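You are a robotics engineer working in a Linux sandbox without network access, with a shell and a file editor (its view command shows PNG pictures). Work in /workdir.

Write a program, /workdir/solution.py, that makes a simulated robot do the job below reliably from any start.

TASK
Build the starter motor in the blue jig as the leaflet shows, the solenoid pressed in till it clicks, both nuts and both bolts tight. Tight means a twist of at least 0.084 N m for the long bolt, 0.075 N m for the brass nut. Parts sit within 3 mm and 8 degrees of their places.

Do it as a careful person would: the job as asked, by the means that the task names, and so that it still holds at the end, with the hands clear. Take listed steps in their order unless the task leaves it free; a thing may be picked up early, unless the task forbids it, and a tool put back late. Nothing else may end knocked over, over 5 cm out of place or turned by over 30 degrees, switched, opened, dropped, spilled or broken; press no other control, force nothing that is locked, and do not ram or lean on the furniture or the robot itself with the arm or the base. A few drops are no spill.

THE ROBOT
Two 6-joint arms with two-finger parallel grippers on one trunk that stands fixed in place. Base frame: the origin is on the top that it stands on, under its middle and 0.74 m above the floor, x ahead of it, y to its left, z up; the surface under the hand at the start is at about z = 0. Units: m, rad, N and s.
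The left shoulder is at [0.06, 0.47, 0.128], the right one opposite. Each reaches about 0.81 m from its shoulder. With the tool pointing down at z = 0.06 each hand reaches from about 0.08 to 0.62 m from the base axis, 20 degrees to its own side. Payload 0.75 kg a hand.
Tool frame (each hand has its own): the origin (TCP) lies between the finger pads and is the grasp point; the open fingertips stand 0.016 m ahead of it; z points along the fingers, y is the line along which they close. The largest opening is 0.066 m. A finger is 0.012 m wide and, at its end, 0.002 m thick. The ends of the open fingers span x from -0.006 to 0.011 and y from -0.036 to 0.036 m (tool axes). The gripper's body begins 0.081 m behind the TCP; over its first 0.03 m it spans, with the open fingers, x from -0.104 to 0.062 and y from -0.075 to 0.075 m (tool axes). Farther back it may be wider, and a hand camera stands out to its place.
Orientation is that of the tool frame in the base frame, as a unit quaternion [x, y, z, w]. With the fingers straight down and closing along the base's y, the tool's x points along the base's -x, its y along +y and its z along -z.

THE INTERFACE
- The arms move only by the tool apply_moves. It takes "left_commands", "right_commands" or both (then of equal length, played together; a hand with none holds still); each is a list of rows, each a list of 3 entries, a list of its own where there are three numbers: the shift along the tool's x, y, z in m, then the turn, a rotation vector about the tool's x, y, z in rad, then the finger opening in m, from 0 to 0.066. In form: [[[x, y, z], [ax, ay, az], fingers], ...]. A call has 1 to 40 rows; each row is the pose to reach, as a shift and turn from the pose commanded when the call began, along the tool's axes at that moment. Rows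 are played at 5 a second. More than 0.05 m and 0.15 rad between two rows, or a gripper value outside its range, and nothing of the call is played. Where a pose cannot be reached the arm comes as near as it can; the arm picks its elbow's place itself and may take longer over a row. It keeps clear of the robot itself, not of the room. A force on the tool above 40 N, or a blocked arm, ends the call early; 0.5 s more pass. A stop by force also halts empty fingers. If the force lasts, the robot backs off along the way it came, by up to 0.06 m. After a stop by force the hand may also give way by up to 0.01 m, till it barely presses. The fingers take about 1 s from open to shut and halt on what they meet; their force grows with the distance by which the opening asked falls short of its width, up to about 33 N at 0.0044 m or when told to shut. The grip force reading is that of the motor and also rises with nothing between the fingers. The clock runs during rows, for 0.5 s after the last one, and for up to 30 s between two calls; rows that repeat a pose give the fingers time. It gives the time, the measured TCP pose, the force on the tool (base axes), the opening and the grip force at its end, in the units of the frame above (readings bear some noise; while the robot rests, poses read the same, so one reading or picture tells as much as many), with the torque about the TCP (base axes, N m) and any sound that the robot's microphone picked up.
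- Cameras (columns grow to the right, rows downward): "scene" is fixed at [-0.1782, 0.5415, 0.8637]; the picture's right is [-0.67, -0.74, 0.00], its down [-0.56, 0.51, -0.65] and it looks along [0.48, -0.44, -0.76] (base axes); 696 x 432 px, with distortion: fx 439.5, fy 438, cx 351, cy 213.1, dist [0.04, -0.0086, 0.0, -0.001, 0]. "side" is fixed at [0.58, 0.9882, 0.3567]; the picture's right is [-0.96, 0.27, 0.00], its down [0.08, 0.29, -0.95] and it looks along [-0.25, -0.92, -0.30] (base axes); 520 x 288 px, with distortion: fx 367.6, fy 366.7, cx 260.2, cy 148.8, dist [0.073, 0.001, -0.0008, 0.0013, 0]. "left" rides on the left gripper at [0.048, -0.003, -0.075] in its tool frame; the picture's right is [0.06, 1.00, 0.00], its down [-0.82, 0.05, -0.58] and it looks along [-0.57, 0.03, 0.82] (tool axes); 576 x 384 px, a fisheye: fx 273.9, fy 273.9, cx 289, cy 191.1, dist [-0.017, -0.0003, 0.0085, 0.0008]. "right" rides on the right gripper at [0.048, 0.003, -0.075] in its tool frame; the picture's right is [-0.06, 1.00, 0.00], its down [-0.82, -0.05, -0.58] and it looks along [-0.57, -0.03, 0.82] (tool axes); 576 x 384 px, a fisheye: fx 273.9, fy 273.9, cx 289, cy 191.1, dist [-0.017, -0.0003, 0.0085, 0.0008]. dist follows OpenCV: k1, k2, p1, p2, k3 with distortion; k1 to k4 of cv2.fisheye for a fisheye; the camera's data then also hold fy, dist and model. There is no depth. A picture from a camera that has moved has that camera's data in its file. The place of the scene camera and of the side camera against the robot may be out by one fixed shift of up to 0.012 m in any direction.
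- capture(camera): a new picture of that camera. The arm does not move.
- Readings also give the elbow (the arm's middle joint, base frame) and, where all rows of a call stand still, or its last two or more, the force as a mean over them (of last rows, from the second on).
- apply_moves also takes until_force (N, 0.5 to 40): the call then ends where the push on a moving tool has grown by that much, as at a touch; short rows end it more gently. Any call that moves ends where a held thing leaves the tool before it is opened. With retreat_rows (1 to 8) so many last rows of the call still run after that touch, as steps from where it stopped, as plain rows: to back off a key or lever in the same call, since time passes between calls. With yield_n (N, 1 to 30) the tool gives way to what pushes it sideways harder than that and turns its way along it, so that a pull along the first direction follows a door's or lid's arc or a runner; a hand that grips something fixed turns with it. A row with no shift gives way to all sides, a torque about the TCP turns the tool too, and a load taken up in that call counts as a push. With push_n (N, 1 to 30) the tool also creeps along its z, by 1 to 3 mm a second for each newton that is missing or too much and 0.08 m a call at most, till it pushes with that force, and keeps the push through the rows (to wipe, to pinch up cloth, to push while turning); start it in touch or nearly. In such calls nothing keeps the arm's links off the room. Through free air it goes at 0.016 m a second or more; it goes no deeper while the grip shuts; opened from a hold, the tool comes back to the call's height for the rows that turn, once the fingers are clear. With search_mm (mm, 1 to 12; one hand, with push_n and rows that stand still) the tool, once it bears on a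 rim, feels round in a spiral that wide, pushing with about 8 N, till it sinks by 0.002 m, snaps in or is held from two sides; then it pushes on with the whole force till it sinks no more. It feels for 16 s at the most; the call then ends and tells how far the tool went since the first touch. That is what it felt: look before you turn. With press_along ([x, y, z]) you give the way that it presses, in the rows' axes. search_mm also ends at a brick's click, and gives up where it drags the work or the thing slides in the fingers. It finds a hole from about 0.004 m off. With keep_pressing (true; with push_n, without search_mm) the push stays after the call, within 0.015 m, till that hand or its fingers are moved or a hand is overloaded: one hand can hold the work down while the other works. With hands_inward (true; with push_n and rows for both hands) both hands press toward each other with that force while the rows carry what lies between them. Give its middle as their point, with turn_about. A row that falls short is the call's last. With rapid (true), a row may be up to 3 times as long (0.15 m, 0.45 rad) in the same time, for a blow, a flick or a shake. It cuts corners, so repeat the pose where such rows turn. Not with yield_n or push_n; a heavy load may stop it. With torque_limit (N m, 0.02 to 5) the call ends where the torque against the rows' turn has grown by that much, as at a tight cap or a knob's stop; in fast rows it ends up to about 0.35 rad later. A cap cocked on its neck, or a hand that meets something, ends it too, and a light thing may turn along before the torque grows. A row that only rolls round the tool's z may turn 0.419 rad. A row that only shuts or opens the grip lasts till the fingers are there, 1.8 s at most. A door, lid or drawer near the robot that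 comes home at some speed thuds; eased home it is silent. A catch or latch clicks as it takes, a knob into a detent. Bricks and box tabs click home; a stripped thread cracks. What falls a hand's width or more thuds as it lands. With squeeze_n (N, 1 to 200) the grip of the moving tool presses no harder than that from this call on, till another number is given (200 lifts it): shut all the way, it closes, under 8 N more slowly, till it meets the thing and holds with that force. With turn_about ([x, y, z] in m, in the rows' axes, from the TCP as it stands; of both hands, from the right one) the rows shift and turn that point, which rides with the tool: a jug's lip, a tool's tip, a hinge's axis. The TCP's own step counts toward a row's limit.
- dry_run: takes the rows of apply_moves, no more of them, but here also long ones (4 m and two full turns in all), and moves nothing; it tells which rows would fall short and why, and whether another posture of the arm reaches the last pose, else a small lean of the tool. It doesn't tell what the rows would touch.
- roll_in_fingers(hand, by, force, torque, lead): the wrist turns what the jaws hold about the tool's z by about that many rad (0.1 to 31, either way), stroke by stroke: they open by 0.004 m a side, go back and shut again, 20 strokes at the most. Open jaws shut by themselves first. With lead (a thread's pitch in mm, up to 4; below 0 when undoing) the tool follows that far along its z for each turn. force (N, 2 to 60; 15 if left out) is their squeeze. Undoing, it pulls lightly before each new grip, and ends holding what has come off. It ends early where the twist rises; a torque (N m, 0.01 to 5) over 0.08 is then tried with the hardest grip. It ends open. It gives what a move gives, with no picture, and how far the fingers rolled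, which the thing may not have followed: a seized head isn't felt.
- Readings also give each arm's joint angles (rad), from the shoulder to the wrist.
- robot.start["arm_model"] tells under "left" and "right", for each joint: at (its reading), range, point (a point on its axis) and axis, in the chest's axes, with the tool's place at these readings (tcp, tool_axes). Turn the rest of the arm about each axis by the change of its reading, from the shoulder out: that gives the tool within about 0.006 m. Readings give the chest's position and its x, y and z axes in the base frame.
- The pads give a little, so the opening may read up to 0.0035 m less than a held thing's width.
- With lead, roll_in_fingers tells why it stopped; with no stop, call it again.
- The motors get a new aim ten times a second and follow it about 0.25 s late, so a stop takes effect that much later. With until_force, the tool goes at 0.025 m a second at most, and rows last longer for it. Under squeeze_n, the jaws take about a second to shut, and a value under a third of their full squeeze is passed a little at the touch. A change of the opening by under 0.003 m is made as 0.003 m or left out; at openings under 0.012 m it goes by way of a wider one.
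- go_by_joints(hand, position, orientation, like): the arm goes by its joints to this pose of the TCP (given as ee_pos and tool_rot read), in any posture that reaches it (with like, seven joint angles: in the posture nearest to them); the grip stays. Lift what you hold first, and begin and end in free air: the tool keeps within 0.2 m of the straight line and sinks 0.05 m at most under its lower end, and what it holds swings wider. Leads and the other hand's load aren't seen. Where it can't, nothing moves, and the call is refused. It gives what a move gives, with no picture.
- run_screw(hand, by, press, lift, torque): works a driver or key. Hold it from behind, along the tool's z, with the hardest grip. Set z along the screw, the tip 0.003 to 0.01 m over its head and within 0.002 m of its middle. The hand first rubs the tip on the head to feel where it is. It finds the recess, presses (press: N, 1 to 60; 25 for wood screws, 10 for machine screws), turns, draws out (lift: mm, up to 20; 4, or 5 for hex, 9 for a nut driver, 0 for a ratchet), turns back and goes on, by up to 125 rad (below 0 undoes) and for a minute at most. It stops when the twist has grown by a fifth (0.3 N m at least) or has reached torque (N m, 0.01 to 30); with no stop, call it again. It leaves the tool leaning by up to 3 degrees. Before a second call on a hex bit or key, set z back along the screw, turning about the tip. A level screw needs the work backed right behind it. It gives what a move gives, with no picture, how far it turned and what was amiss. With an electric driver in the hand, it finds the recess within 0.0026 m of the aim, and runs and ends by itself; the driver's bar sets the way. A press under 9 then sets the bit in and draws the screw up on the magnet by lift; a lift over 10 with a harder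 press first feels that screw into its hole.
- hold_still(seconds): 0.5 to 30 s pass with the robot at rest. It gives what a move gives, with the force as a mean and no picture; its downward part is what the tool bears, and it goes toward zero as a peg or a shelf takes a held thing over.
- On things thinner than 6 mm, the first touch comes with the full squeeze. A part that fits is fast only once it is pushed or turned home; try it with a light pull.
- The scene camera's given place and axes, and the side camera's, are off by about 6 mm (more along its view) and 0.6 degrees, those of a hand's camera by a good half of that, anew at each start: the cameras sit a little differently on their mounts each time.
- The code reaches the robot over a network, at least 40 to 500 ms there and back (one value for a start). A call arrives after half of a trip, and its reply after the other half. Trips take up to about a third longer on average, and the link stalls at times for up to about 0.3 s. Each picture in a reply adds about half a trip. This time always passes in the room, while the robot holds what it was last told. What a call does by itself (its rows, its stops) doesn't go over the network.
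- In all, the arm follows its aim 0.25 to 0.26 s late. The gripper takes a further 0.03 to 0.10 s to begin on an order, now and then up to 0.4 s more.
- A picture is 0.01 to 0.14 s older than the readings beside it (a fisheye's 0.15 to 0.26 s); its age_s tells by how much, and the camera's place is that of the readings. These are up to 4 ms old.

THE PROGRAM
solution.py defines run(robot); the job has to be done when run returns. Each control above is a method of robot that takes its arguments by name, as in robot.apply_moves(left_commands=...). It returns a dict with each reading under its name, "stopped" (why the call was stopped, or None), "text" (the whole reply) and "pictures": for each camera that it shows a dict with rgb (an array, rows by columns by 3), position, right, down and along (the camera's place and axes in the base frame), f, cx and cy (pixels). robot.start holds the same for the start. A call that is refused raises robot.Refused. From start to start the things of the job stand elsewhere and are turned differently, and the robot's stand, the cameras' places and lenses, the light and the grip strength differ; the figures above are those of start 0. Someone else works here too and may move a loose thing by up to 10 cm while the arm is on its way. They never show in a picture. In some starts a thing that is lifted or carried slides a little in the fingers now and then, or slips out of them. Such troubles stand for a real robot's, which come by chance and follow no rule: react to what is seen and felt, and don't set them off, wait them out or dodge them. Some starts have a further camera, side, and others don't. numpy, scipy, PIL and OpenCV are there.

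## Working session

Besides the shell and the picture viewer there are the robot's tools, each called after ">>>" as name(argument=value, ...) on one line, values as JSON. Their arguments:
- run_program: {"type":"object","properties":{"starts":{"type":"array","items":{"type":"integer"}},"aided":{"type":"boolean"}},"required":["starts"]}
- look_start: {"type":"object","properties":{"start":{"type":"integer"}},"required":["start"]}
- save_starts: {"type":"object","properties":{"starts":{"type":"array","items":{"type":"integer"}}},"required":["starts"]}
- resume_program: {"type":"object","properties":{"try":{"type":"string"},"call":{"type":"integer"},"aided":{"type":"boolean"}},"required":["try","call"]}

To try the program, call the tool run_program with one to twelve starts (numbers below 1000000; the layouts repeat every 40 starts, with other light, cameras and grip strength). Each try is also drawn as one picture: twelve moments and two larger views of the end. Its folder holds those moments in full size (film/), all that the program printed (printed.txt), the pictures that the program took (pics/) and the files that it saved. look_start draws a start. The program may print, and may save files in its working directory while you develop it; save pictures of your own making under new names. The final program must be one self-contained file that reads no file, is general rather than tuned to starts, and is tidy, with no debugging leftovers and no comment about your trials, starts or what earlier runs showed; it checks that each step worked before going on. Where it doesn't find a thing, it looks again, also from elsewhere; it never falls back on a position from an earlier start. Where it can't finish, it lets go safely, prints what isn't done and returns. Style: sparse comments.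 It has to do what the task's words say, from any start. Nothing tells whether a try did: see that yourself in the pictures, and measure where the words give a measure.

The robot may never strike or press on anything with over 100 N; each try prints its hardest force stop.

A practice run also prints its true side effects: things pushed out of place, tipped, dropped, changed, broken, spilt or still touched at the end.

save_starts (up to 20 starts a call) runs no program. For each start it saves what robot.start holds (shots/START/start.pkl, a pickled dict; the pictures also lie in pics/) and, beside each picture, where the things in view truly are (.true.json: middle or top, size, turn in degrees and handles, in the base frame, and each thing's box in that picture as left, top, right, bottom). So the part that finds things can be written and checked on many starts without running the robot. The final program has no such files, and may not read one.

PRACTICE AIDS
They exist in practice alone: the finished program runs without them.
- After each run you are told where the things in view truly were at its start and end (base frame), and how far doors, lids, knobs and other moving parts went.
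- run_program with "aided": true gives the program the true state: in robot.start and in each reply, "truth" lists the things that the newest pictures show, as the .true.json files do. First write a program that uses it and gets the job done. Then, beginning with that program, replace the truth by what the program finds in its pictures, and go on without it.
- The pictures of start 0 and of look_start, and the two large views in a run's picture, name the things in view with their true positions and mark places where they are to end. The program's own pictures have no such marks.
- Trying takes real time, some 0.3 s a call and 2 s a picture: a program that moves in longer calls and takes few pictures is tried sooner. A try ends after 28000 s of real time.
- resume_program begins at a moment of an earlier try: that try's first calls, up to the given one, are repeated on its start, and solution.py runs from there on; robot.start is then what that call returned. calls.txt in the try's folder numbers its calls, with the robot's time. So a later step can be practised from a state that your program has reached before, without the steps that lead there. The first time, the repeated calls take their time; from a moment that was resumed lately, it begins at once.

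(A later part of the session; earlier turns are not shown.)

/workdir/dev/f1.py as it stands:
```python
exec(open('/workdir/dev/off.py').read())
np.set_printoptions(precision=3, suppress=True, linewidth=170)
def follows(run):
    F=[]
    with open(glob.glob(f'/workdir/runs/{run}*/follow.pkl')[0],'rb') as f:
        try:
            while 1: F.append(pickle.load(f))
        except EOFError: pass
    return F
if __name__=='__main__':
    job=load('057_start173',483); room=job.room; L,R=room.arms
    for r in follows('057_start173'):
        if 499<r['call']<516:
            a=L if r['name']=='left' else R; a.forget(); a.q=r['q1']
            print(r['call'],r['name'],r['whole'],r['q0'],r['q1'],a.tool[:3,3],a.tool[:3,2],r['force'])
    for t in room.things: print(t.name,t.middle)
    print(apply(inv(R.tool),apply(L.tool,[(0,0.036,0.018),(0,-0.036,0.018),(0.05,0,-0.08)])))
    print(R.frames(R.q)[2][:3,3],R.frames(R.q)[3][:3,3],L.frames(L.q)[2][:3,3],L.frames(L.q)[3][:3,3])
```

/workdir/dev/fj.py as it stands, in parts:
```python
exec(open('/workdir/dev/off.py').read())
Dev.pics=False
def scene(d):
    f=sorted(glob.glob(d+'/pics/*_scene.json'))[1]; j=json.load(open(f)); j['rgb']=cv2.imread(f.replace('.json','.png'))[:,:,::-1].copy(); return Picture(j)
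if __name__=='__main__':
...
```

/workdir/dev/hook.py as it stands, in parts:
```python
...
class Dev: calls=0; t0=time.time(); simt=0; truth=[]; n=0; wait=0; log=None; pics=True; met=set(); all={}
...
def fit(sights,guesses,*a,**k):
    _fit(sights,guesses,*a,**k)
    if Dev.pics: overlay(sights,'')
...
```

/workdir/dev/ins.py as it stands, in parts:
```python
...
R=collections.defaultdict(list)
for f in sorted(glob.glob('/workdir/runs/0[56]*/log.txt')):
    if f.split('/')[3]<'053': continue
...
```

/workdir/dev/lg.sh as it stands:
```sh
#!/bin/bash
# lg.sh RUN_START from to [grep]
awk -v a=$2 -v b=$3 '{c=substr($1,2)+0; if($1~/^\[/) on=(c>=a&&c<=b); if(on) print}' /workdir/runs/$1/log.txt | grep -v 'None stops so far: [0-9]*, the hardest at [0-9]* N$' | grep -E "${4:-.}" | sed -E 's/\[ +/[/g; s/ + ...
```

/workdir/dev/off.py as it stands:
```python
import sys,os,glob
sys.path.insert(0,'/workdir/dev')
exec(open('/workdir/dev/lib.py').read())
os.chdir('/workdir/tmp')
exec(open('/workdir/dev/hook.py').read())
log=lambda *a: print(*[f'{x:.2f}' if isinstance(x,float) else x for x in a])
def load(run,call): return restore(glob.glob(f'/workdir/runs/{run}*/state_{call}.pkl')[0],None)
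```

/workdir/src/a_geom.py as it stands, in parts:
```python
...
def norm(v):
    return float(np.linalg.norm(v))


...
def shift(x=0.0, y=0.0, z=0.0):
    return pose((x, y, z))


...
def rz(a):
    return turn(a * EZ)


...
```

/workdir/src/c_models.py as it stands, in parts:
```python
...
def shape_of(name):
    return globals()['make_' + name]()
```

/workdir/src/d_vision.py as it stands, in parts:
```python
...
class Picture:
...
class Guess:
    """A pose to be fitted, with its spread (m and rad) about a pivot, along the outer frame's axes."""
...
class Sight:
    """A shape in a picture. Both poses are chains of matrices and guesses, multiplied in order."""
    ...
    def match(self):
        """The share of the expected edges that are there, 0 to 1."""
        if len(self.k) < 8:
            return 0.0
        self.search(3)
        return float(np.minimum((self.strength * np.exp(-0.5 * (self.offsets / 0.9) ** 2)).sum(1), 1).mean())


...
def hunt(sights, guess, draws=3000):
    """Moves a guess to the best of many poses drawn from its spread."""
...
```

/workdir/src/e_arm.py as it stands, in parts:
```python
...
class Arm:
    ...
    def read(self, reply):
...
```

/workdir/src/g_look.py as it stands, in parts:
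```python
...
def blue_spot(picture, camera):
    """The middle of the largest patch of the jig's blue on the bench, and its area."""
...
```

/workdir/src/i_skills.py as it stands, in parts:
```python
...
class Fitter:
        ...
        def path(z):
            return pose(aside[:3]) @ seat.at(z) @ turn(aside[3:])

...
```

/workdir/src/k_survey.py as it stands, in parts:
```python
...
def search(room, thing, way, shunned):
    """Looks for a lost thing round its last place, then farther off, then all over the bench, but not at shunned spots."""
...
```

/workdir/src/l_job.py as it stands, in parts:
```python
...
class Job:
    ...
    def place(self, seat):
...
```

View /workdir/tmp/o.png

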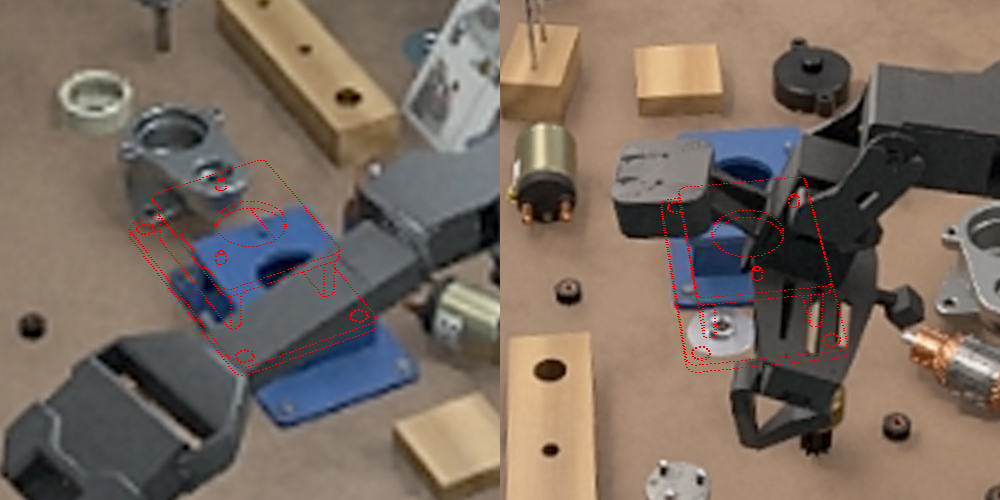

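```bash
cd /workdir; cat > dev/fj2.py <<'E'
exec(open('/workdir/dev/off.py').read())
Dev.pics=False
def scene(d,k):
    f=sorted(glob.glob(d+'/pics/*_scene.json'))[k]; j=json.load(open(f)); j['rgb']=cv2.imread(f.replace('.json','.png'))[:,:,::-1].copy(); return Picture(j)
seen=set()
for d in sorted(glob.glob('/workdir/runs/0[56]*')):
    if not os.path.exists(d+'/log.txt') or len(glob.glob(d+'/pics/*_scene.json'))<3: continue
    m=re.search(r"TRUTH \[\('nose casting', \[([^\]]*)\]",open(d+'/log.txt').read())
    if not m or d.split('start')[1] in seen: continue
    seen.add(d.split('start')[1]); true=np.array(eval(m.group(1)))[:2]; out=[]
    for k in (0,1):
      picture=scene(d,k); place,area=blue_spot(picture,picture.given)
      if place is None: out.append('none'); continue
      for s_,n in ((0.015,3000),(0.025,12000)):
        jig = Guess(shift(*place[:2]) @ rz(-np.pi / 2), (s_, s_, 0.005), (0.005, 0.005, 0.08))
        s=Sight(picture, [picture.given], shape_of('jig'), [jig]); hunt([s],jig,n); fit([s],[jig]); out.append(f'a{area*1e3:4.1f} m{s.match():.2f} e{norm(jig.T[:2,3]-true+(0,0.0206))*1e3:3.0f}')
    print(d[-12:],*out,sep=' | ')
E
python3 dev/fj2.py
```

```text
/052_start40 | a23.1 m0.70 e 42 | a23.1 m0.71 e 42 | a23.1 m0.72 e 41 | a23.1 m0.72 e 42
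/052_start42 | a26.7 m0.59 e 45 | a26.7 m0.60 e 45 | a26.7 m0.60 e 45 | a26.7 m0.60 e 46
/052_start45 | a 3.7 m0.22 e 56 | a 3.7 m0.22 e 57 | a20.7 m0.51 e 49 | a20.7 m0.51 e 49
/052_start47 | a27.2 m0.56 e 45 | a27.2 m0.56 e 46 | a 6.0 m0.24 e 12 | a 6.0 m0.31 e 40
/052_start50 | a25.5 m0.62 e 29 | a25.5 m0.62 e 29 | a25.3 m0.61 e 29 | a25.3 m0.61 e 28
/052_start51 | a23.4 m0.57 e 33 | a23.4 m0.57 e 33 | a17.8 m0.48 e 25 | a17.8 m0.48 e 26
/052_start54 | a19.7 m0.47 e 41 | a19.7 m0.47 e 40 | a 7.6 m0.38 e 41 | a 7.6 m0.38 e 39
/052_start63 | a 6.4 m0.37 e 32 | a 6.4 m0.37 e 32 | a25.1 m0.59 e 33 | a25.1 m0.59 e 33
053_start103 | a23.3 m0.64 e 37 | a23.3 m0.64 e 37 | a23.4 m0.69 e 37 | a23.4 m0.69 e 37
053_start120 | a26.2 m0.66 e 25 | a26.2 m0.67 e 26 | a26.2 m0.66 e 25 | a26.2 m0.67 e 26
053_start122 | a16.0 m0.48 e 46 | a16.0 m0.48 e 45 | a25.0 m0.65 e 46 | a25.0 m0.65 e 46
/053_start81 | a 4.7 m0.16 e 66 | a 4.7 m0.31 e 41 | a23.4 m0.60 e 45 | a23.4 m0.60 e 45
/053_start84 | a27.7 m0.60 e 33 | a27.7 m0.59 e 34 | a27.8 m0.60 e 34 | a27.8 m0.60 e 34
/053_start86 | a 2.5 m0.25 e100 | a 2.5 m0.28 e 38 | a 2.5 m0.24 e127 | a 2.5 m0.24 e132
/053_start87 | a27.4 m0.63 e 27 | a27.4 m0.64 e 28 | a27.4 m0.64 e 27 | a27.4 m0.64 e 27
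/053_start91 | a19.9 m0.52 e 41 | a19.9 m0.52 e 41 | a24.5 m0.55 e 42 | a24.5 m0.55 e 43
056_start128 | a23.9 m0.57 e 24 | a23.9 m0.57 e 23 | a 8.1 m0.32 e 13 | a 8.1 m0.32 e 16
056_start129 | a 3.7 m0.25 e107 | a 3.7 m0.25 e112 | a23.7 m0.67 e 20 | a23.7 m0.67 e 21
056_start132 | a20.6 m0.59 e 39 | a20.6 m0.60 e 39 | a20.7 m0.59 e 39 | a20.7 m0.60 e 39
056_start144 | a 7.5 m0.33 e 41 | a 7.5 m0.33 e 40 | a13.0 m0.25 e 38 | a13.0 m0.26 e 41
056_start146 | a15.6 m0.62 e 46 | a15.6 m0.62 e 45 | a16.2 m0.62 e 45 | a16.2 m0.62 e 45
056_start147 | a13.6 m0.48 e 33 | a13.6 m0.48 e 33 | a23.0 m0.69 e 31 | a23.0 m0.69 e 31
056_start148 | a10.7 m0.66 e 37 | a10.7 m0.67 e 35 | a13.4 m0.66 e 36 | a13.4 m0.66 e 35
056_start157 | a 5.6 m0.64 e 33 | a 5.6 m0.64 e 31 | a 8.5 m0.64 e 30 | a 8.5 m0.65 e 31
056_start158 | a21.6 m0.62 e 24 | a21.6 m0.62 e 24 | a21.6 m0.63 e 24 | a21.6 m0.63 e 24
057_start163 | a 4.7 m0.30 e 46 | a 4.7 m0.30 e 45 | a23.2 m0.68 e 34 | a23.2 m0.68 e 34
057_start173 | a17.0 m0.60 e 37 | a17.0 m0.60 e 37 | a21.6 m0.74 e 36 | a21.6 m0.74 e 36
057_start175 | a19.4 m0.51 e 43 | a19.4 m0.51 e 43 | a25.1 m0.66 e 41 | a25.1 m0.66 e 41
057_start176 | a25.4 m0.67 e 42 | a25.4 m0.67 e 42 | a25.4 m0.67 e 42 | a25.4 m0.67 e 42
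057_start177 | a16.3 m0.62 e 47 | a16.3 m0.62 e 47 | a11.0 m0.63 e 47 | a11.0 m0.62 e 47
057_start178 | a18.8 m0.52 e 31 | a18.8 m0.52 e 31 | a24.3 m0.69 e 29 | a24.3 m0.68 e 29
057_start179 | a16.5 m0.49 e 59 | a16.5 m0.49 e 59 | a22.0 m0.59 e 60 | a22.0 m0.58 e 60
057_start180 | a18.7 m0.66 e 27 | a18.7 m0.66 e 27 | a21.4 m0.79 e 27 | a21.4 m0.79 e 27
057_start181 | a12.8 m0.38 e 30 | a12.8 m0.38 e 31 | a17.3 m0.40 e 32 | a17.3 m0.40 e 31
062_start182 | a13.6 m0.43 e 36 | a13.6 m0.42 e 36 | a25.5 m0.68 e 32 | a25.5 m0.68 e 32
062_start185 | a 8.0 m0.25 e 89 | a 8.0 m0.25 e 88 | a 9.7 m0.28 e110 | a 9.7 m0.29 e113
062_start186 | a20.2 m0.55 e 53 | a20.2 m0.55 e 53 | a23.9 m0.66 e 52 | a23.9 m0.66 e 52
062_start189 | a26.2 m0.64 e 44 | a26.2 m0.64 e 44 | a16.6 m0.37 e 41 | a16.6 m0.37 e 42
062_start190 | a 5.6 m0.33 e 25 | a 5.6 m0.33 e 25 | a11.4 m0.39 e 30 | a11.4 m0.39 e 29
062_start191 | a15.9 m0.69 e 36 | a15.9 m0.69 e 36 | a19.5 m0.80 e 36 | a19.5 m0.80 e 36
062_start192 | a24.8 m0.66 e 24 | a24.8 m0.66 e 24 | a 5.0 m0.24 e 81 | a 5.0 m0.33 e 18
062_start193 | a23.9 m0.55 e 55 | a23.9 m0.55 e 55 | a25.2 m0.65 e 53 | a25.2 m0.65 e 53
062_start194 | a10.1 m0.33 e 45 | a10.1 m0.33 e 45 | a23.7 m0.56 e 44 | a23.7 m0.56 e 45
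```

```bash
cd /workdir; for d in runs/056* runs/057* runs/062*; do grep -B7 "fingers missed" $d/log.txt | grep "at grasp\|gap\|missed\|reply" | sed "s/^/$(basename $d | sed 's/start//') /" | cut -c1-170; done | grep -v "robot's body" | head -90
```

```text
056_129 [549 978s]   reply apply_moves stopped in row 6 (left hand): the force on the tool passed its limit at 48 N (the readings are from after the stop); the commanded 
056_129 [549 978s] at grasp [  7.9  -7.1 -31.7   3.4  -2.2   7.3] [-2.   3.1 -0.4]
056_129 [551 981s] TROUBLE the fingers missed the planet
056_148 [603 852s] at grasp [ -0.5  -0.4 -45.8   0.2   0.3   0.1] [ 1.5 -0.9  2.4]
056_148 [605 855s] TROUBLE the fingers missed the solenoid
056_157 [401 630s] at grasp [ 2.1 -0.7  6.5  0.2  0.6 -0.1] [ 2.7 12.4  0.9]
056_157 [403 632s] TROUBLE the fingers missed the carrier
056_158 [538 798s] at grasp [-0.4 -0.8 -1.6  0.1 -0.1 -0. ] [ 4.2 -3.   5.4]
056_158 [541 811s] gap 23.90 18.00 27.40 [-1.1  4.4 -1.  -0.2 -0.4 -0.7]
056_158 [543 813s] at grasp [ 0.2 -0.9 -1.7  0.1 -0.2  0.1] [-5.   7.8 -2.6]
056_158 [546 816s] gap 2.70 18.00 29.00 [-2.3 10.7 -7.5 -0.8 -0.5 -0. ]
056_158 [548 820s] TROUBLE the fingers missed the planet
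057_163 [574 916s] at grasp [ 0.2 -0.8 -0.2  0.1  0.1  0.4] [-0.7 -1.4  0.1]
057_163 [577 919s] gap 0.00 18.00 25.60 [-0.2 -0.5 -0.1  0.1 -0.1  0.4]
057_163 [579 922s] TROUBLE the fingers missed the planet
057_163 [579 922s] FAILED place planet the planet couldn't be put in its place: the fingers missed the planet
057_163 [585 937s] at grasp [ 0.4  0.8 -0.1 -0.1  0.1 -0.2] [-3.5 -3.2  1.1]
057_163 [588 940s] gap 0.00 18.00 25.80 [ 0.   1.   0.6 -0.1 -0.1 -0.1]
057_163 [590 944s] TROUBLE the fingers missed the planet
057_163 [626 1007s] at grasp [ 0.1 -0.7 -0.3 -0.  -0.1  0.1] [-5.1 -6.4 -2.4]
057_163 [629 1011s] gap 0.00 18.00 26.00 [ 0.   0.8 -1.6 -0.  -0.1  0. ]
057_163 [631 1014s] TROUBLE the fingers missed the planet
057_163 [640 1028s] at grasp [ 0.6 -0.6 -0.1  0.2  0.2 -0. ] [-0.1  0.   2.4]
057_163 [643 1032s] gap 0.00 18.00 25.50 [-0.   1.3  1.1 -0.1 -0.   0. ]
057_163 [645 1035s] TROUBLE the fingers missed the planet
057_163 [674 1082s] at grasp [ 0.1  1.1  0.4 -0.3 -0.   0.1] [-2.   4.3 -3.8]
057_163 [677 1085s] gap 0.00 18.00 26.20 [-0.6 -0.4 -1.8  0.1  0.  -0.1]
057_163 [679 1088s] TROUBLE the fingers missed the planet
057_163 [691 1107s] at grasp [-0.9 -0.  -1.  -0.   0.  -0.2] [2.3 6.9 5. ]
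057_163 [694 1111s] gap 0.00 18.00 23.40 [ 0.8  0.7  0.3 -0.2 -0.2  0.3]
057_163 [696 1114s] TROUBLE the fingers missed the planet
057_163 [704 1127s] at grasp [-0.3 -0.4  0.3  0.   0.   0.2] [0.6 1.2 2.5]
057_163 [707 1130s] gap 0.00 18.00 25.60 [-0.1 -0.7  1.1  0.1 -0.   0.2]
057_163 [709 1133s] TROUBLE the fingers missed the planet
057_163 [728 1184s] at grasp [-0.1  0.2  0.5  0.1  0.2 -0.1] [-3.3 -5.3  0.2]
057_163 [731 1187s] gap 0.00 18.00 26.00 [-3.6 -1.  -0.2 -0.1 -0.4  0.5]
057_163 [733 1191s] TROUBLE the fingers missed the planet
057_163 [745 1223s] at grasp [-0.9  0.1  0.1  0.1  0.1 -0.3] [-0.9  2.5  0.3]
057_163 [748 1227s] gap 0.00 18.00 26.10 [-0.8 -0.9 -0.5  0.   0.  -0.1]
057_163 [750 1230s] TROUBLE the fingers missed the planet
057_163 [750 1230s] FAILED place planet the planet couldn't be put in its place: the fingers missed the planet
057_163 [765 1248s] at grasp [-2.8 -0.5 -3.3  0.4 -0.6 -0.1] [ 1.3 -5.9 10.5]
057_163 [767 1251s] TROUBLE the fingers missed the planet
057_163 [780 1267s] at grasp [-1.1  0.  -1.7  0.   0.   0.1] [-2.1 11.4  0.2]
057_163 [783 1270s] gap 0.00 18.00 25.70 [-0.5  0.8  3.1 -0.3  0.5  0.2]
057_163 [785 1272s] TROUBLE the fingers missed the planet
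057_175 [322 464s] at grasp [-0.   0.4 -0.7  0.   0.2 -0.2] [-2.8  5.4  0.2]
057_175 [325 467s] gap 1.30 18.00 32.90 [ -3.6 -12.1  -3.1   1.   -0.8   0.7]
057_175 [327 470s] TROUBLE the fingers missed the planet
057_175 [337 485s] at grasp [ 0.7  0.6  0.1 -0.2  0.2 -0.1] [-2.6  4.4 -0.2]
057_175 [340 489s] gap 0.00 18.00 24.50 [ 3.3 -2.1 -2.4  0.1  0.8 -0.4]
057_175 [342 492s] TROUBLE the fingers missed the planet
057_175 [354 530s] at grasp [ 3.   0.8  3.4 -0.3  0.1  0.3] [ 3.8  4.  -1.2]
057_175 [356 532s] TROUBLE the fingers missed the planet
057_176 [784 1111s] at grasp [ 0.2  0.5  2.8 -0.   0.   0.1] [3.3 1.4 0.4]
057_176 [787 1115s] gap 11.50 55.60 24.80 [ 2.5  0.3  2.1 -0.1 -0.2  0.4]
057_176 [789 1119s] TROUBLE the fingers missed the brushes
057_177 [1228 2004s] at grasp [-0.3 -0.6 -0.2 -0.3  0.1  0. ] [6.5 0.9 0. ]
057_177 [1230 2006s] gap 0.00 10.40 22.60 [ 0.5 -0.9 -0.4 -0.4  0.1 -0.1]
057_177 [1232 2010s] TROUBLE the fingers missed the bolt
057_178 [371 529s] at grasp [-3.2  2.2  4.6 -0.3  0.1 -0.2] [ 5.8 -1.  -2.8]
057_178 [373 531s] TROUBLE the fingers missed the planet
057_179 [284 465s] at grasp [  0.8   2.1 -17.1   0.4  -0.4  -1.1] [ 0.8 -0.1  3.9]
057_179 [286 468s] TROUBLE the fingers missed the planet
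057_179 [294 482s] at grasp [ 0.3 -0.2 -9.4  0.   0.   0.3] [ 0.  -1.1  3. ]
057_179 [296 484s] TROUBLE the fingers missed the planet
057_180 [260 452s] at grasp [ 0.7 -0.6  0.3 -0.  -0.1  0. ] [ 0.   0.7 -3.3]
057_180 [263 455s] gap 4.80 32.10 33.40 [-0.1 -0.7 -0.8 -0.1 -0.1 -0. ]
057_180 [265 458s] TROUBLE the fingers missed the carrier
057_180 [272 477s] at grasp [ 0.6  0.5 -0.5 -0.  -0.2 -0.1] [ 0.8 -1.   1.7]
057_180 [275 480s] gap 0.00 32.10 25.50 [ 0.2  0.1  1.1 -0.1  0.1  0.2]
057_180 [277 484s] TROUBLE the fingers missed the carrier
057_180 [283 511s] at grasp [ 0.5  0.  -0.7 -0.2  0.2 -0.3] [-0.8 -1.7  1.5]
057_180 [286 514s] gap 0.00 32.10 23.00 [ 0.2  0.5  0.5 -0.2  0.4 -0. ]
057_180 [288 518s] TROUBLE the fingers missed the carrier
057_180 [294 549s] at grasp [-0.1  0.8 -0.2 -0.2 -0.1 -0.3] [ 0.5 -1.2  1.6]
057_180 [297 552s] gap 4.80 32.10 33.30 [ 0.4  0.2  0.8 -0.2 -0.   0.2]
057_180 [299 555s] TROUBLE the fingers missed the carrier
057_180 [448 766s] at grasp [ 0.4  2.5  5.1 -0.7 -0.3  0.1] [ 8.5  9.9 -0.8]
057_180 [450 769s] TROUBLE the fingers missed the planet
057_180 [460 790s] at grasp [-0.  -0.2 -0.8  0.1 -0.2 -0.1] [-7.5 -7.3  0.2]
057_180 [463 793s] gap 0.00 18.00 26.20 [ 0.1  1.5 -2.5 -0.4  0.  -0.1]
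057_180 [465 796s] TROUBLE the fingers missed the planet
057_180 [663 1130s] at grasp [-4.2 -6.  -6.7  1.8 -0.9  1.5] [-5.1 -6.2 24.9]
057_180 [665 1133s] TROUBLE the fingers missed the planet
057_180 [676 1151s] at grasp [ 4.2  1.   2.9 -0.2  0.6  0.2] [ 2.  -8.2 -0.8]
057_180 [678 1154s] TROUBLE the fingers missed the planet
057_180 [760 1254s] at grasp [-0.2 -2.9 -7.   1.  -0.4  0.5] [-8.9  1.2 30.8]
057_180 [762 1256s] TROUBLE the fingers missed the planet
057_180 [773 1276s] at grasp [ 1.   2.2 -2.5 -0.7  0.4  0.2] [-3.2 -1.6 19.5]
```

```bash
cd /workdir; cat dev/f4.py; for d in runs/062*; do grep -B7 "fingers missed" $d/log.txt | grep "at grasp\|gap\|reply" | sed "s/^/$(basename $d | sed 's/start//') /" | cut -c1-130; done | grep -v "out of reach" | head -30; python3 dev/f4.py 057_start178 364 371; python3 dev/f4.py 056_start157 394 401
```

```text
__name__='x'
exec(open('/workdir/dev/f1.py').read())
run,a,b=sys.argv[1],int(sys.argv[2]),int(sys.argv[3])
for r in follows(run):
    if a<=r['call']<=b:
        print(r['call'],r['name'],r['whole'],'sp',round(r['speed'],3),'q0',r['q0'],'want',r['tail'][-1],'q1',r['q1'],'a1',r['a1'],links(np.eye(4),r['q1'])[-1][:3,3],r['force'])
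062_185 [570 887s] at grasp [  1.4   1.1 -16.1   1.   -0.3  -1.9] [ 2.2 -3.7  1.5]
062_190 [177 332s] at grasp [ -0.1   0.5 -10.4  -0.    0.1   0.2] [ 1.5 -0.3  2.2]
062_191 [196 288s] at grasp [  1.3   1.3 -35.6  -0.4  -0.2  -0.1] [-0.4  0.3  2.7]
062_191 [205 301s] at grasp [ -0.9  -0.6 -36.2  -0.3   0.2   3. ] [0.3 0.  3.3]
062_191 [313 426s] at grasp [-2.9  1.6 -3.8  0.  -0.4 -0.4] [-4.4  5.7  4.1]
062_192 [313 497s] at grasp [-0.8 -0.4 -0.4  0.1 -0.1 -0. ] [ 1.6  0.1 -3.6]
062_192 [316 500s] gap 0.00 32.10 26.10 [ 1.   0.2 -1.2 -0.1  0.   0.2]
062_192 [464 714s] at grasp [-2.5  1.2 -6.1 -0.2 -0.   0. ] [-4.   4.3 -1.1]
062_192 [812 1169s] at grasp [-0.9  3.6 -6.1 -1.2 -0.1 -0.5] [ 0.7  7.5 14.5]
062_192 [1344 1983s] at grasp [ 0.  -0.1 -0.4  0.1  0.   0. ] [-0.3 -1.1 -1.4]
062_192 [1347 1986s] gap 0.00 20.20 26.10 [-0.6 -0.1 -0.6  0.1  0.   0. ]
062_192 [1423 2118s] at grasp [-0.5 -0.5 -0.2  0.2  0.   0. ] [-0.2 -0.6 -3.3]
062_192 [1426 2121s] gap 0.00 20.20 25.90 [-0.5  0.1 -1.2  0.  -0.2  0.1]
062_192 [1528 2276s] at grasp [-0.3 -0.1  0.8 -0.  -0.2 -0. ] [-1.1  1.   3.8]
062_192 [1531 2279s] gap 0.00 20.20 26.20 [-1.   0.6  1.7 -0.1 -0.1  0.3]
062_193 [336 473s] at grasp [-0.4 -0.4 -5.8  0.1  0.  -0.2] [-0.8 -1.1  2.2]
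062_193 [435 639s] at grasp [ 0.7 -2.5 -0.9  0.  -0.1 -0.1] [ 2.1  1.3 -1.6]
062_193 [438 643s] gap 0.00 18.00 21.10 [-6.5  5.4 -3.8 -0.1 -0.9 -1. ]
062_193 [1671 2248s] at grasp [  0.9  12.7 -16.7  -2.7   0.4   0.3] [-0.4 -0.8  2. ]
062_193 [1683 2269s] at grasp [-10.2  -0.4 -17.8  -0.5  -3.1   0.2] [0.2 0.4 0. ]
062_193 [1693 2294s] at grasp [ -7.6  -2.2 -17.1  -0.3  -3.    0.5] [ 0.7 -1.6  1.7]
062_193 [1777 2423s] at grasp [-7.8 -3.9 -0.2  0.  -0.2 -0.7] [-9.3 11.8 14.1]
062_193 [2180 3034s] at grasp [2.8 0.9 3.  0.  0.1 0.1] [10.3 -9.3  1.4]
364 left True sp 0.22 q0 [-0.541  0.452  1.051 -0.431  1.374 -1.969] want [-0.157  0.902  0.839 -0.684  1.604 -1.202] q1 [-0.153  0.902  0.833 -0.684  1.607 -1.203] a1 [-0.152  0.897  0.817 -0.689  1.611 -1.203] [ 0.51  -0.207 -0.061] [-12.4   1.3  -0.8]
366 left True sp 0.08 q0 [-0.153  0.902  0.833 -0.684  1.607 -1.203] want [-0.186  0.949  0.819 -0.679  1.603 -1.168] q1 [-0.186  0.944  0.824 -0.677  1.593 -1.166] a1 [-0.188  0.944  0.8   -0.679  1.6   -1.168] [ 0.505 -0.222 -0.083] [-7.9  1.5  1.9]
368 left True sp 0.04 q0 [-0.186  0.944  0.824 -0.677  1.593 -1.166] want [-0.212  0.964  0.871 -0.698  1.548 -1.137] q1 [-0.212  0.971  0.873 -0.696  1.551 -1.143] a1 [-0.214  0.96   0.867 -0.704  1.549 -1.138] [ 0.494 -0.237 -0.11 ] [-7.2  1.7 -0.1]
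369 left True sp 0.03 q0 [-0.212  0.971  0.873 -0.696  1.551 -1.143] want [-0.212  0.964  0.871 -0.698  1.548 -1.137] q1 [-0.212  0.971  0.86  -0.7    1.551 -1.14 ] a1 [-0.213  0.936  0.85  -0.705  1.548 -1.136] [ 0.497 -0.239 -0.106] [ 0.4 -0.7 -2.5]
370 left True sp 0.03 q0 [-0.212  0.971  0.86  -0.7    1.551 -1.14 ] want [-0.212  0.964  0.871 -0.698  1.548 -1.137] q1 [-0.212  0.965  0.889 -0.698  1.539 -1.129] a1 [-0.213  0.934  0.869 -0.699  1.547 -1.135] [ 0.493 -0.237 -0.11 ] [ 5.8 -1.  -2.8]
394 right True sp 0.08 q0 [1.405 0.723 0.815 0.    1.272 0.147] want [1.397 0.756 0.823 0.012 1.221 0.137] q1 [1.397 0.763 0.821 0.012 1.231 0.136] a1 [1.393 0.753 0.813 0.016 1.221 0.133] [ 0.104  0.606 -0.018] [-2.8 -8.3 -0.7]
395 right True sp 0.03 q0 [1.397 0.763 0.821 0.012 1.231 0.136] want [1.397 0.756 0.823 0.012 1.221 0.137] q1 [1.396 0.763 0.82  0.014 1.218 0.136] a1 [1.394 0.733 0.814 0.015 1.217 0.137] [ 0.105  0.608 -0.016] [ 1.9 11.1  0.8]
396 right True sp 0.03 q0 [1.396 0.763 0.82  0.014 1.218 0.136] want [1.397 0.756 0.823 0.012 1.221 0.137] q1 [1.396 0.763 0.828 0.014 1.223 0.136] a1 [1.398 0.731 0.815 0.012 1.224 0.138] [ 0.105  0.606 -0.019] [-0.1 -0.4 -3.5]
398 right True sp 0.04 q0 [1.396 0.763 0.828 0.014 1.223 0.136] want [1.396 0.818 0.797 0.01  1.186 0.137] q1 [1.396 0.833 0.766 0.014 1.21  0.136] a1 [1.398 0.815 0.775 0.01  1.187 0.137] [ 0.106  0.618 -0.039] [ -2.8 -10.1  -1.2]
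399 right True sp 0.03 q0 [1.396 0.833 0.766 0.014 1.21  0.136] want [1.396 0.818 0.797 0.01  1.186 0.137] q1 [1.396 0.833 0.78  0.012 1.196 0.136] a1 [1.397 0.795 0.792 0.009 1.18  0.137] [ 0.107  0.618 -0.044] [ 2.2 10.5  1.1]
400 right True sp 0.03 q0 [1.396 0.833 0.78  0.012 1.196 0.136] want [1.396 0.818 0.797 0.01  1.186 0.137] q1 [1.396 0.832 0.791 0.007 1.188 0.136] a1 [1.397 0.791 0.796 0.009 1.178 0.138] [ 0.108  0.617 -0.046] [ 2.7 12.4  0.9]
```

```bash
cd /workdir; W=250 dev/lg.sh 062_start193 1652 1712 | grep -v "study\|held\|lower\|route\|gate"; W=200 dev/lg.sh 062_start192 266 345 | grep -v "study\|held\|lower\|route\|gate" | head -30; grep "turn carrier\|found carrier" runs/062_start192/log.txt runs/057_start180/log.txt | cut -c1-200;  grep carrier runs/062_start192/met.txt runs/057_start180/met.txt
```

```text
[1652 2210s] TRUTH [('nose casting', [0.323, 0.055, 0.079], -90.0, 0), ('new solenoid', [0.324, 0.006, 0.153], -91.0, 0)]
[1652 2210s] CHECKPOINT place brushes rss 357 1652 real 2363 wait 1801 cpu 403
[1658 2221s] examine brushes 2 [-1.4 7. -0.5 -0.6 -2.6 -0.1] 0.42 9.84
[1658 2221s] plan left [np.int64(3), np.int64(5)] True -2.06 -0.00 [0. 20.]
[1663 2234s] locate brushes [-0.2 -3.8 0.1] [-0.4 -1.2 -1.5] tool [0.1 -0.8 0.6 0.4 -0.3 -0. ] 0.59
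[1668 2242s] locate brushes [0.2 0.1 0.1] [-0.2 -0.1 0. ] tool [-0.1 0. 0.2 0. -0. -0. ] 0.57
[1671 2248s] at grasp [0.9 12.7 -16.7 -2.7 0.4 0.3] [-0.4 -0.8 2. ]
[1673 2251s] TROUBLE the fingers missed the brushes
[1673 2251s] plan left [np.int64(9), np.int64(6)] True -1.90 -0.20 [0. 20.]
[1676 2257s] locate brushes [0.3 -0.4 0. ] [-0.4 -0.1 0.4] tool [0.1 -0. 0.1 0. 0.2 -0. ] 0.59
[1681 2264s] locate brushes [0.2 -0.2 0. ] [-0.1 0.1 -0.1] tool [0.2 -0.2 0.2 0. 0. -0. ] 0.58
[1683 2269s] at grasp [-10.2 -0.4 -17.8 -0.5 -3.1 0.2] [0.2 0.4 0. ]
[1685 2271s] TROUBLE the fingers missed the brushes
[1685 2271s] plan left [np.int64(9), np.int64(6)] True -2.70 -0.20 [0. 20.]
[1688 2285s] locate brushes [0.1 0. -0.1] [-0.2 0. 0. ] tool [0.1 -0. -0.2 -0. 0.1 -0. ] 0.61
[1691 2289s] locate brushes [0.1 -0.1 0.1] [-0. 0. 0.] tool [0. -0.1 0.2 0. 0. -0. ] 0.60
[1693 2294s] at grasp [-7.6 -2.2 -17.1 -0.3 -3. 0.5] [0.7 -1.6 1.7]
[1695 2296s] TROUBLE the fingers missed the brushes
[1695 2296s] plan left [np.int64(3), np.int64(5)] True -3.06 -0.00 [0. 20.]
[1698 2313s] locate brushes [-0.5 0.1 -0. ] [0.4 -0.4 -0.3] tool [0. 0.1 -0. -0.1 -0.1 0. ] 0.60
[1703 2319s] locate brushes [0.1 -0.8 -0. ] [-0.1 -0.2 0.2] tool [0. -0.4 0. 0.1 -0. 0. ] 0.55
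[1709 2326s] at grasp [0. 0.6 -2.3 -0.2 0. 0.2] [0.8 -0.9 1.8]
[1712 2329s] gap 55.20 55.60 30.00 [-0.2 0. -0.6 -0.2 -0.1 0.1]
[266 424s] inspect pinion [0.2 0.1 -0.3 -0.1 0.1 0.1] 0.62 0.55
[266 424s] TRUTH [('nose casting', [0.323, -0.044, 0.079], -90.0, 0), ('pinion clutch', [0.325, -0.029, 0.058], 132.0, 0)]
[266 424s] CHECKPOINT place ring rss 375 266 real 418 wait 214 cpu 72
[266 424s] plan left [np.int64(3), np.int64(7)] True -0.59 -0.20 [0. 20.]
[269 432s] locate ring [-0.3 -0.5 0.2] [0.1 -0.1 0. ] tool [-0.2 0. 0.9 -0. 0. -0. ] 0.46
[272 434s] locate ring [-0.1 -0. -0.3] [0.6 -0.5 0. ] tool [0.1 -0. -0.4 0. 0.1 0. ] 0.44
[275 438s] at grasp [-0.4 -0.5 -0.4 0.5 0.1 0.1] [0.4 -0.7 2.7]
[277 440s] gap 58.90 60.00 30.70 [-0.3 -0.5 0.1 0.4 0.2 -0. ]
[279 442s] insert -0.06 [0. 6.]
[284 450s] over ring [0.2 0.4 0. 0.2 -0.4 -0. ] 0.42 0.62 [('est-true', array([-0.2, 0.4, 1.7]), 1, 1.3)]
[291 457s] over ring [0.2 0.1 -0.3 -0.1 -0.4 0. ] 0.43 0.60 [('est-true', array([0.8, -0.1, 0.7]), 2, 0.9)]
[296 465s] pressed [0.4 -0.5 0.9] [4.7 -7. 2.6] 58.90
[296 465s] down [0.2 -0.6 0.9 -0.4 -0. 0.1]
[301 468s] inspect ring [-0.1 -0.5 0. 0.4 0.3 -0. ] 0.50 0.51
[301 468s] TRUTH [('nose casting', [0.323, -0.044, 0.079], -90.0, 0), ('ring gear', [0.325, -0.03, 0.111], 7.0, 0)]
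[301 468s] CHECKPOINT place carrier rss 375 301 real 449 wait 242 cpu 75
[305 477s] turn carrier [84 83 43 36 32 36 47 84]
[305 477s] examine carrier 2 [-2. 2.5 -0.3 -0.4 0.1 120.4] 0.74 0.35
[305 477s] plan left [np.int64(14), np.int64(7)] True -1.67 -0.40 [0. 20.]
[308 491s] locate carrier [-0.8 -0.1 -0.4] [-0.6 0.5 -0.2] tool [0.4 -0.2 -1.7 0.1 -0.2 0. ] 0.70
[310 493s] locate carrier [0.1 0.1 0.1] [0.3 -0.7 -1.1] tool [0. 0. 0.2 -0. 0.1 -0. ] 0.66
[313 497s] at grasp [-0.8 -0.4 -0.4 0.1 -0.1 -0. ] [1.6 0.1 -3.6]
[316 500s] gap 0.00 32.10 26.10 [1. 0.2 -1.2 -0.1 0. 0.2]
[318 503s] TROUBLE the fingers missed the carrier
[318 503s] plan left [np.int64(14), np.int64(14)] True -1.77 -0.40 [0. 20.]
[321 517s] locate carrier [5.8 10.6 -0.2] [-0.2 0.3 1.4] tool [-2.7 0.1 -0. -0.1 -0.4 0. ] 0.12
[321 517s] TROUBLE the carrier isn't where it was
[329 528s] found carrier 12.04 [5.2 2.2] [433.5 298.9 15.3] 74.89
[333 535s] turn carrier [59 59 39 26 27 29 39 58]
[333 535s] examine carrier 2 [0.3 0.1 0.1 0.2 0.2 -4.9] 0.57 74.67
runs/062_start192/log.txt:[93 150s] found carrier 16.67 [5.4 2.4] [423.4 278.9  38.5] 0.06
runs/062_start192/log.txt:[147 254s] turn carrier [73 74 42 36 34 37 46 74]
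runs/062_start192/log.txt:[305 477s] turn carrier [84 83 43 36 32 36 47 84]
runs/062_start192/log.txt:[329 528s] found carrier 12.04 [5.2 2.2] [433.5 298.9  15.3] 74.89
runs/062_start192/log.txt:[333 535s] turn carrier [59 59 39 26 27 29 39 58]
runs/057_start180/log.txt:[91 139s] found carrier 13.76 [4.8 2.4] [ 80.1 195.4  36.7] 0.26
runs/057_start180/log.txt:[91 139s] turn carrier [23 23 30 51 51 52 38 26]
runs/057_start180/log.txt:[211 336s] turn carrier [81 81 40 35 35 41 42 80]
runs/057_start180/log.txt:[225 362s] found carrier 13.46 [8.  2.5] [ 27.9 230.6  31.7] 178.52
runs/057_start180/log.txt:[229 369s] turn carrier [60 64 63 58 60 62 66 66]
runs/057_start180/log.txt:[380 673s] found carrier 9.30 [4.8 2.1] [323.2 354.3  14.2] 73.93
runs/057_start180/log.txt:[384 679s] turn carrier [35 28 28 28 36 57 56 37]
runs/062_start192/met.txt:{'name': 'planet carrier', 'centre': [0.394, 0.301, 0.038], 'size': [0.043, 0.043, 0.076], 'yaw': -24.0, 'tilt': 0, 'foot_top_z': [0.0, 0.077]}
runs/057_start180/met.txt:{'name': 'planet carrier', 'centre': [0.085, 0.202, 0.038], 'size': [0.043, 0.043, 0.076], 'yaw': 172.0, 'tilt': 0, 'foot_top_z': [0.0, 0.077]}
```

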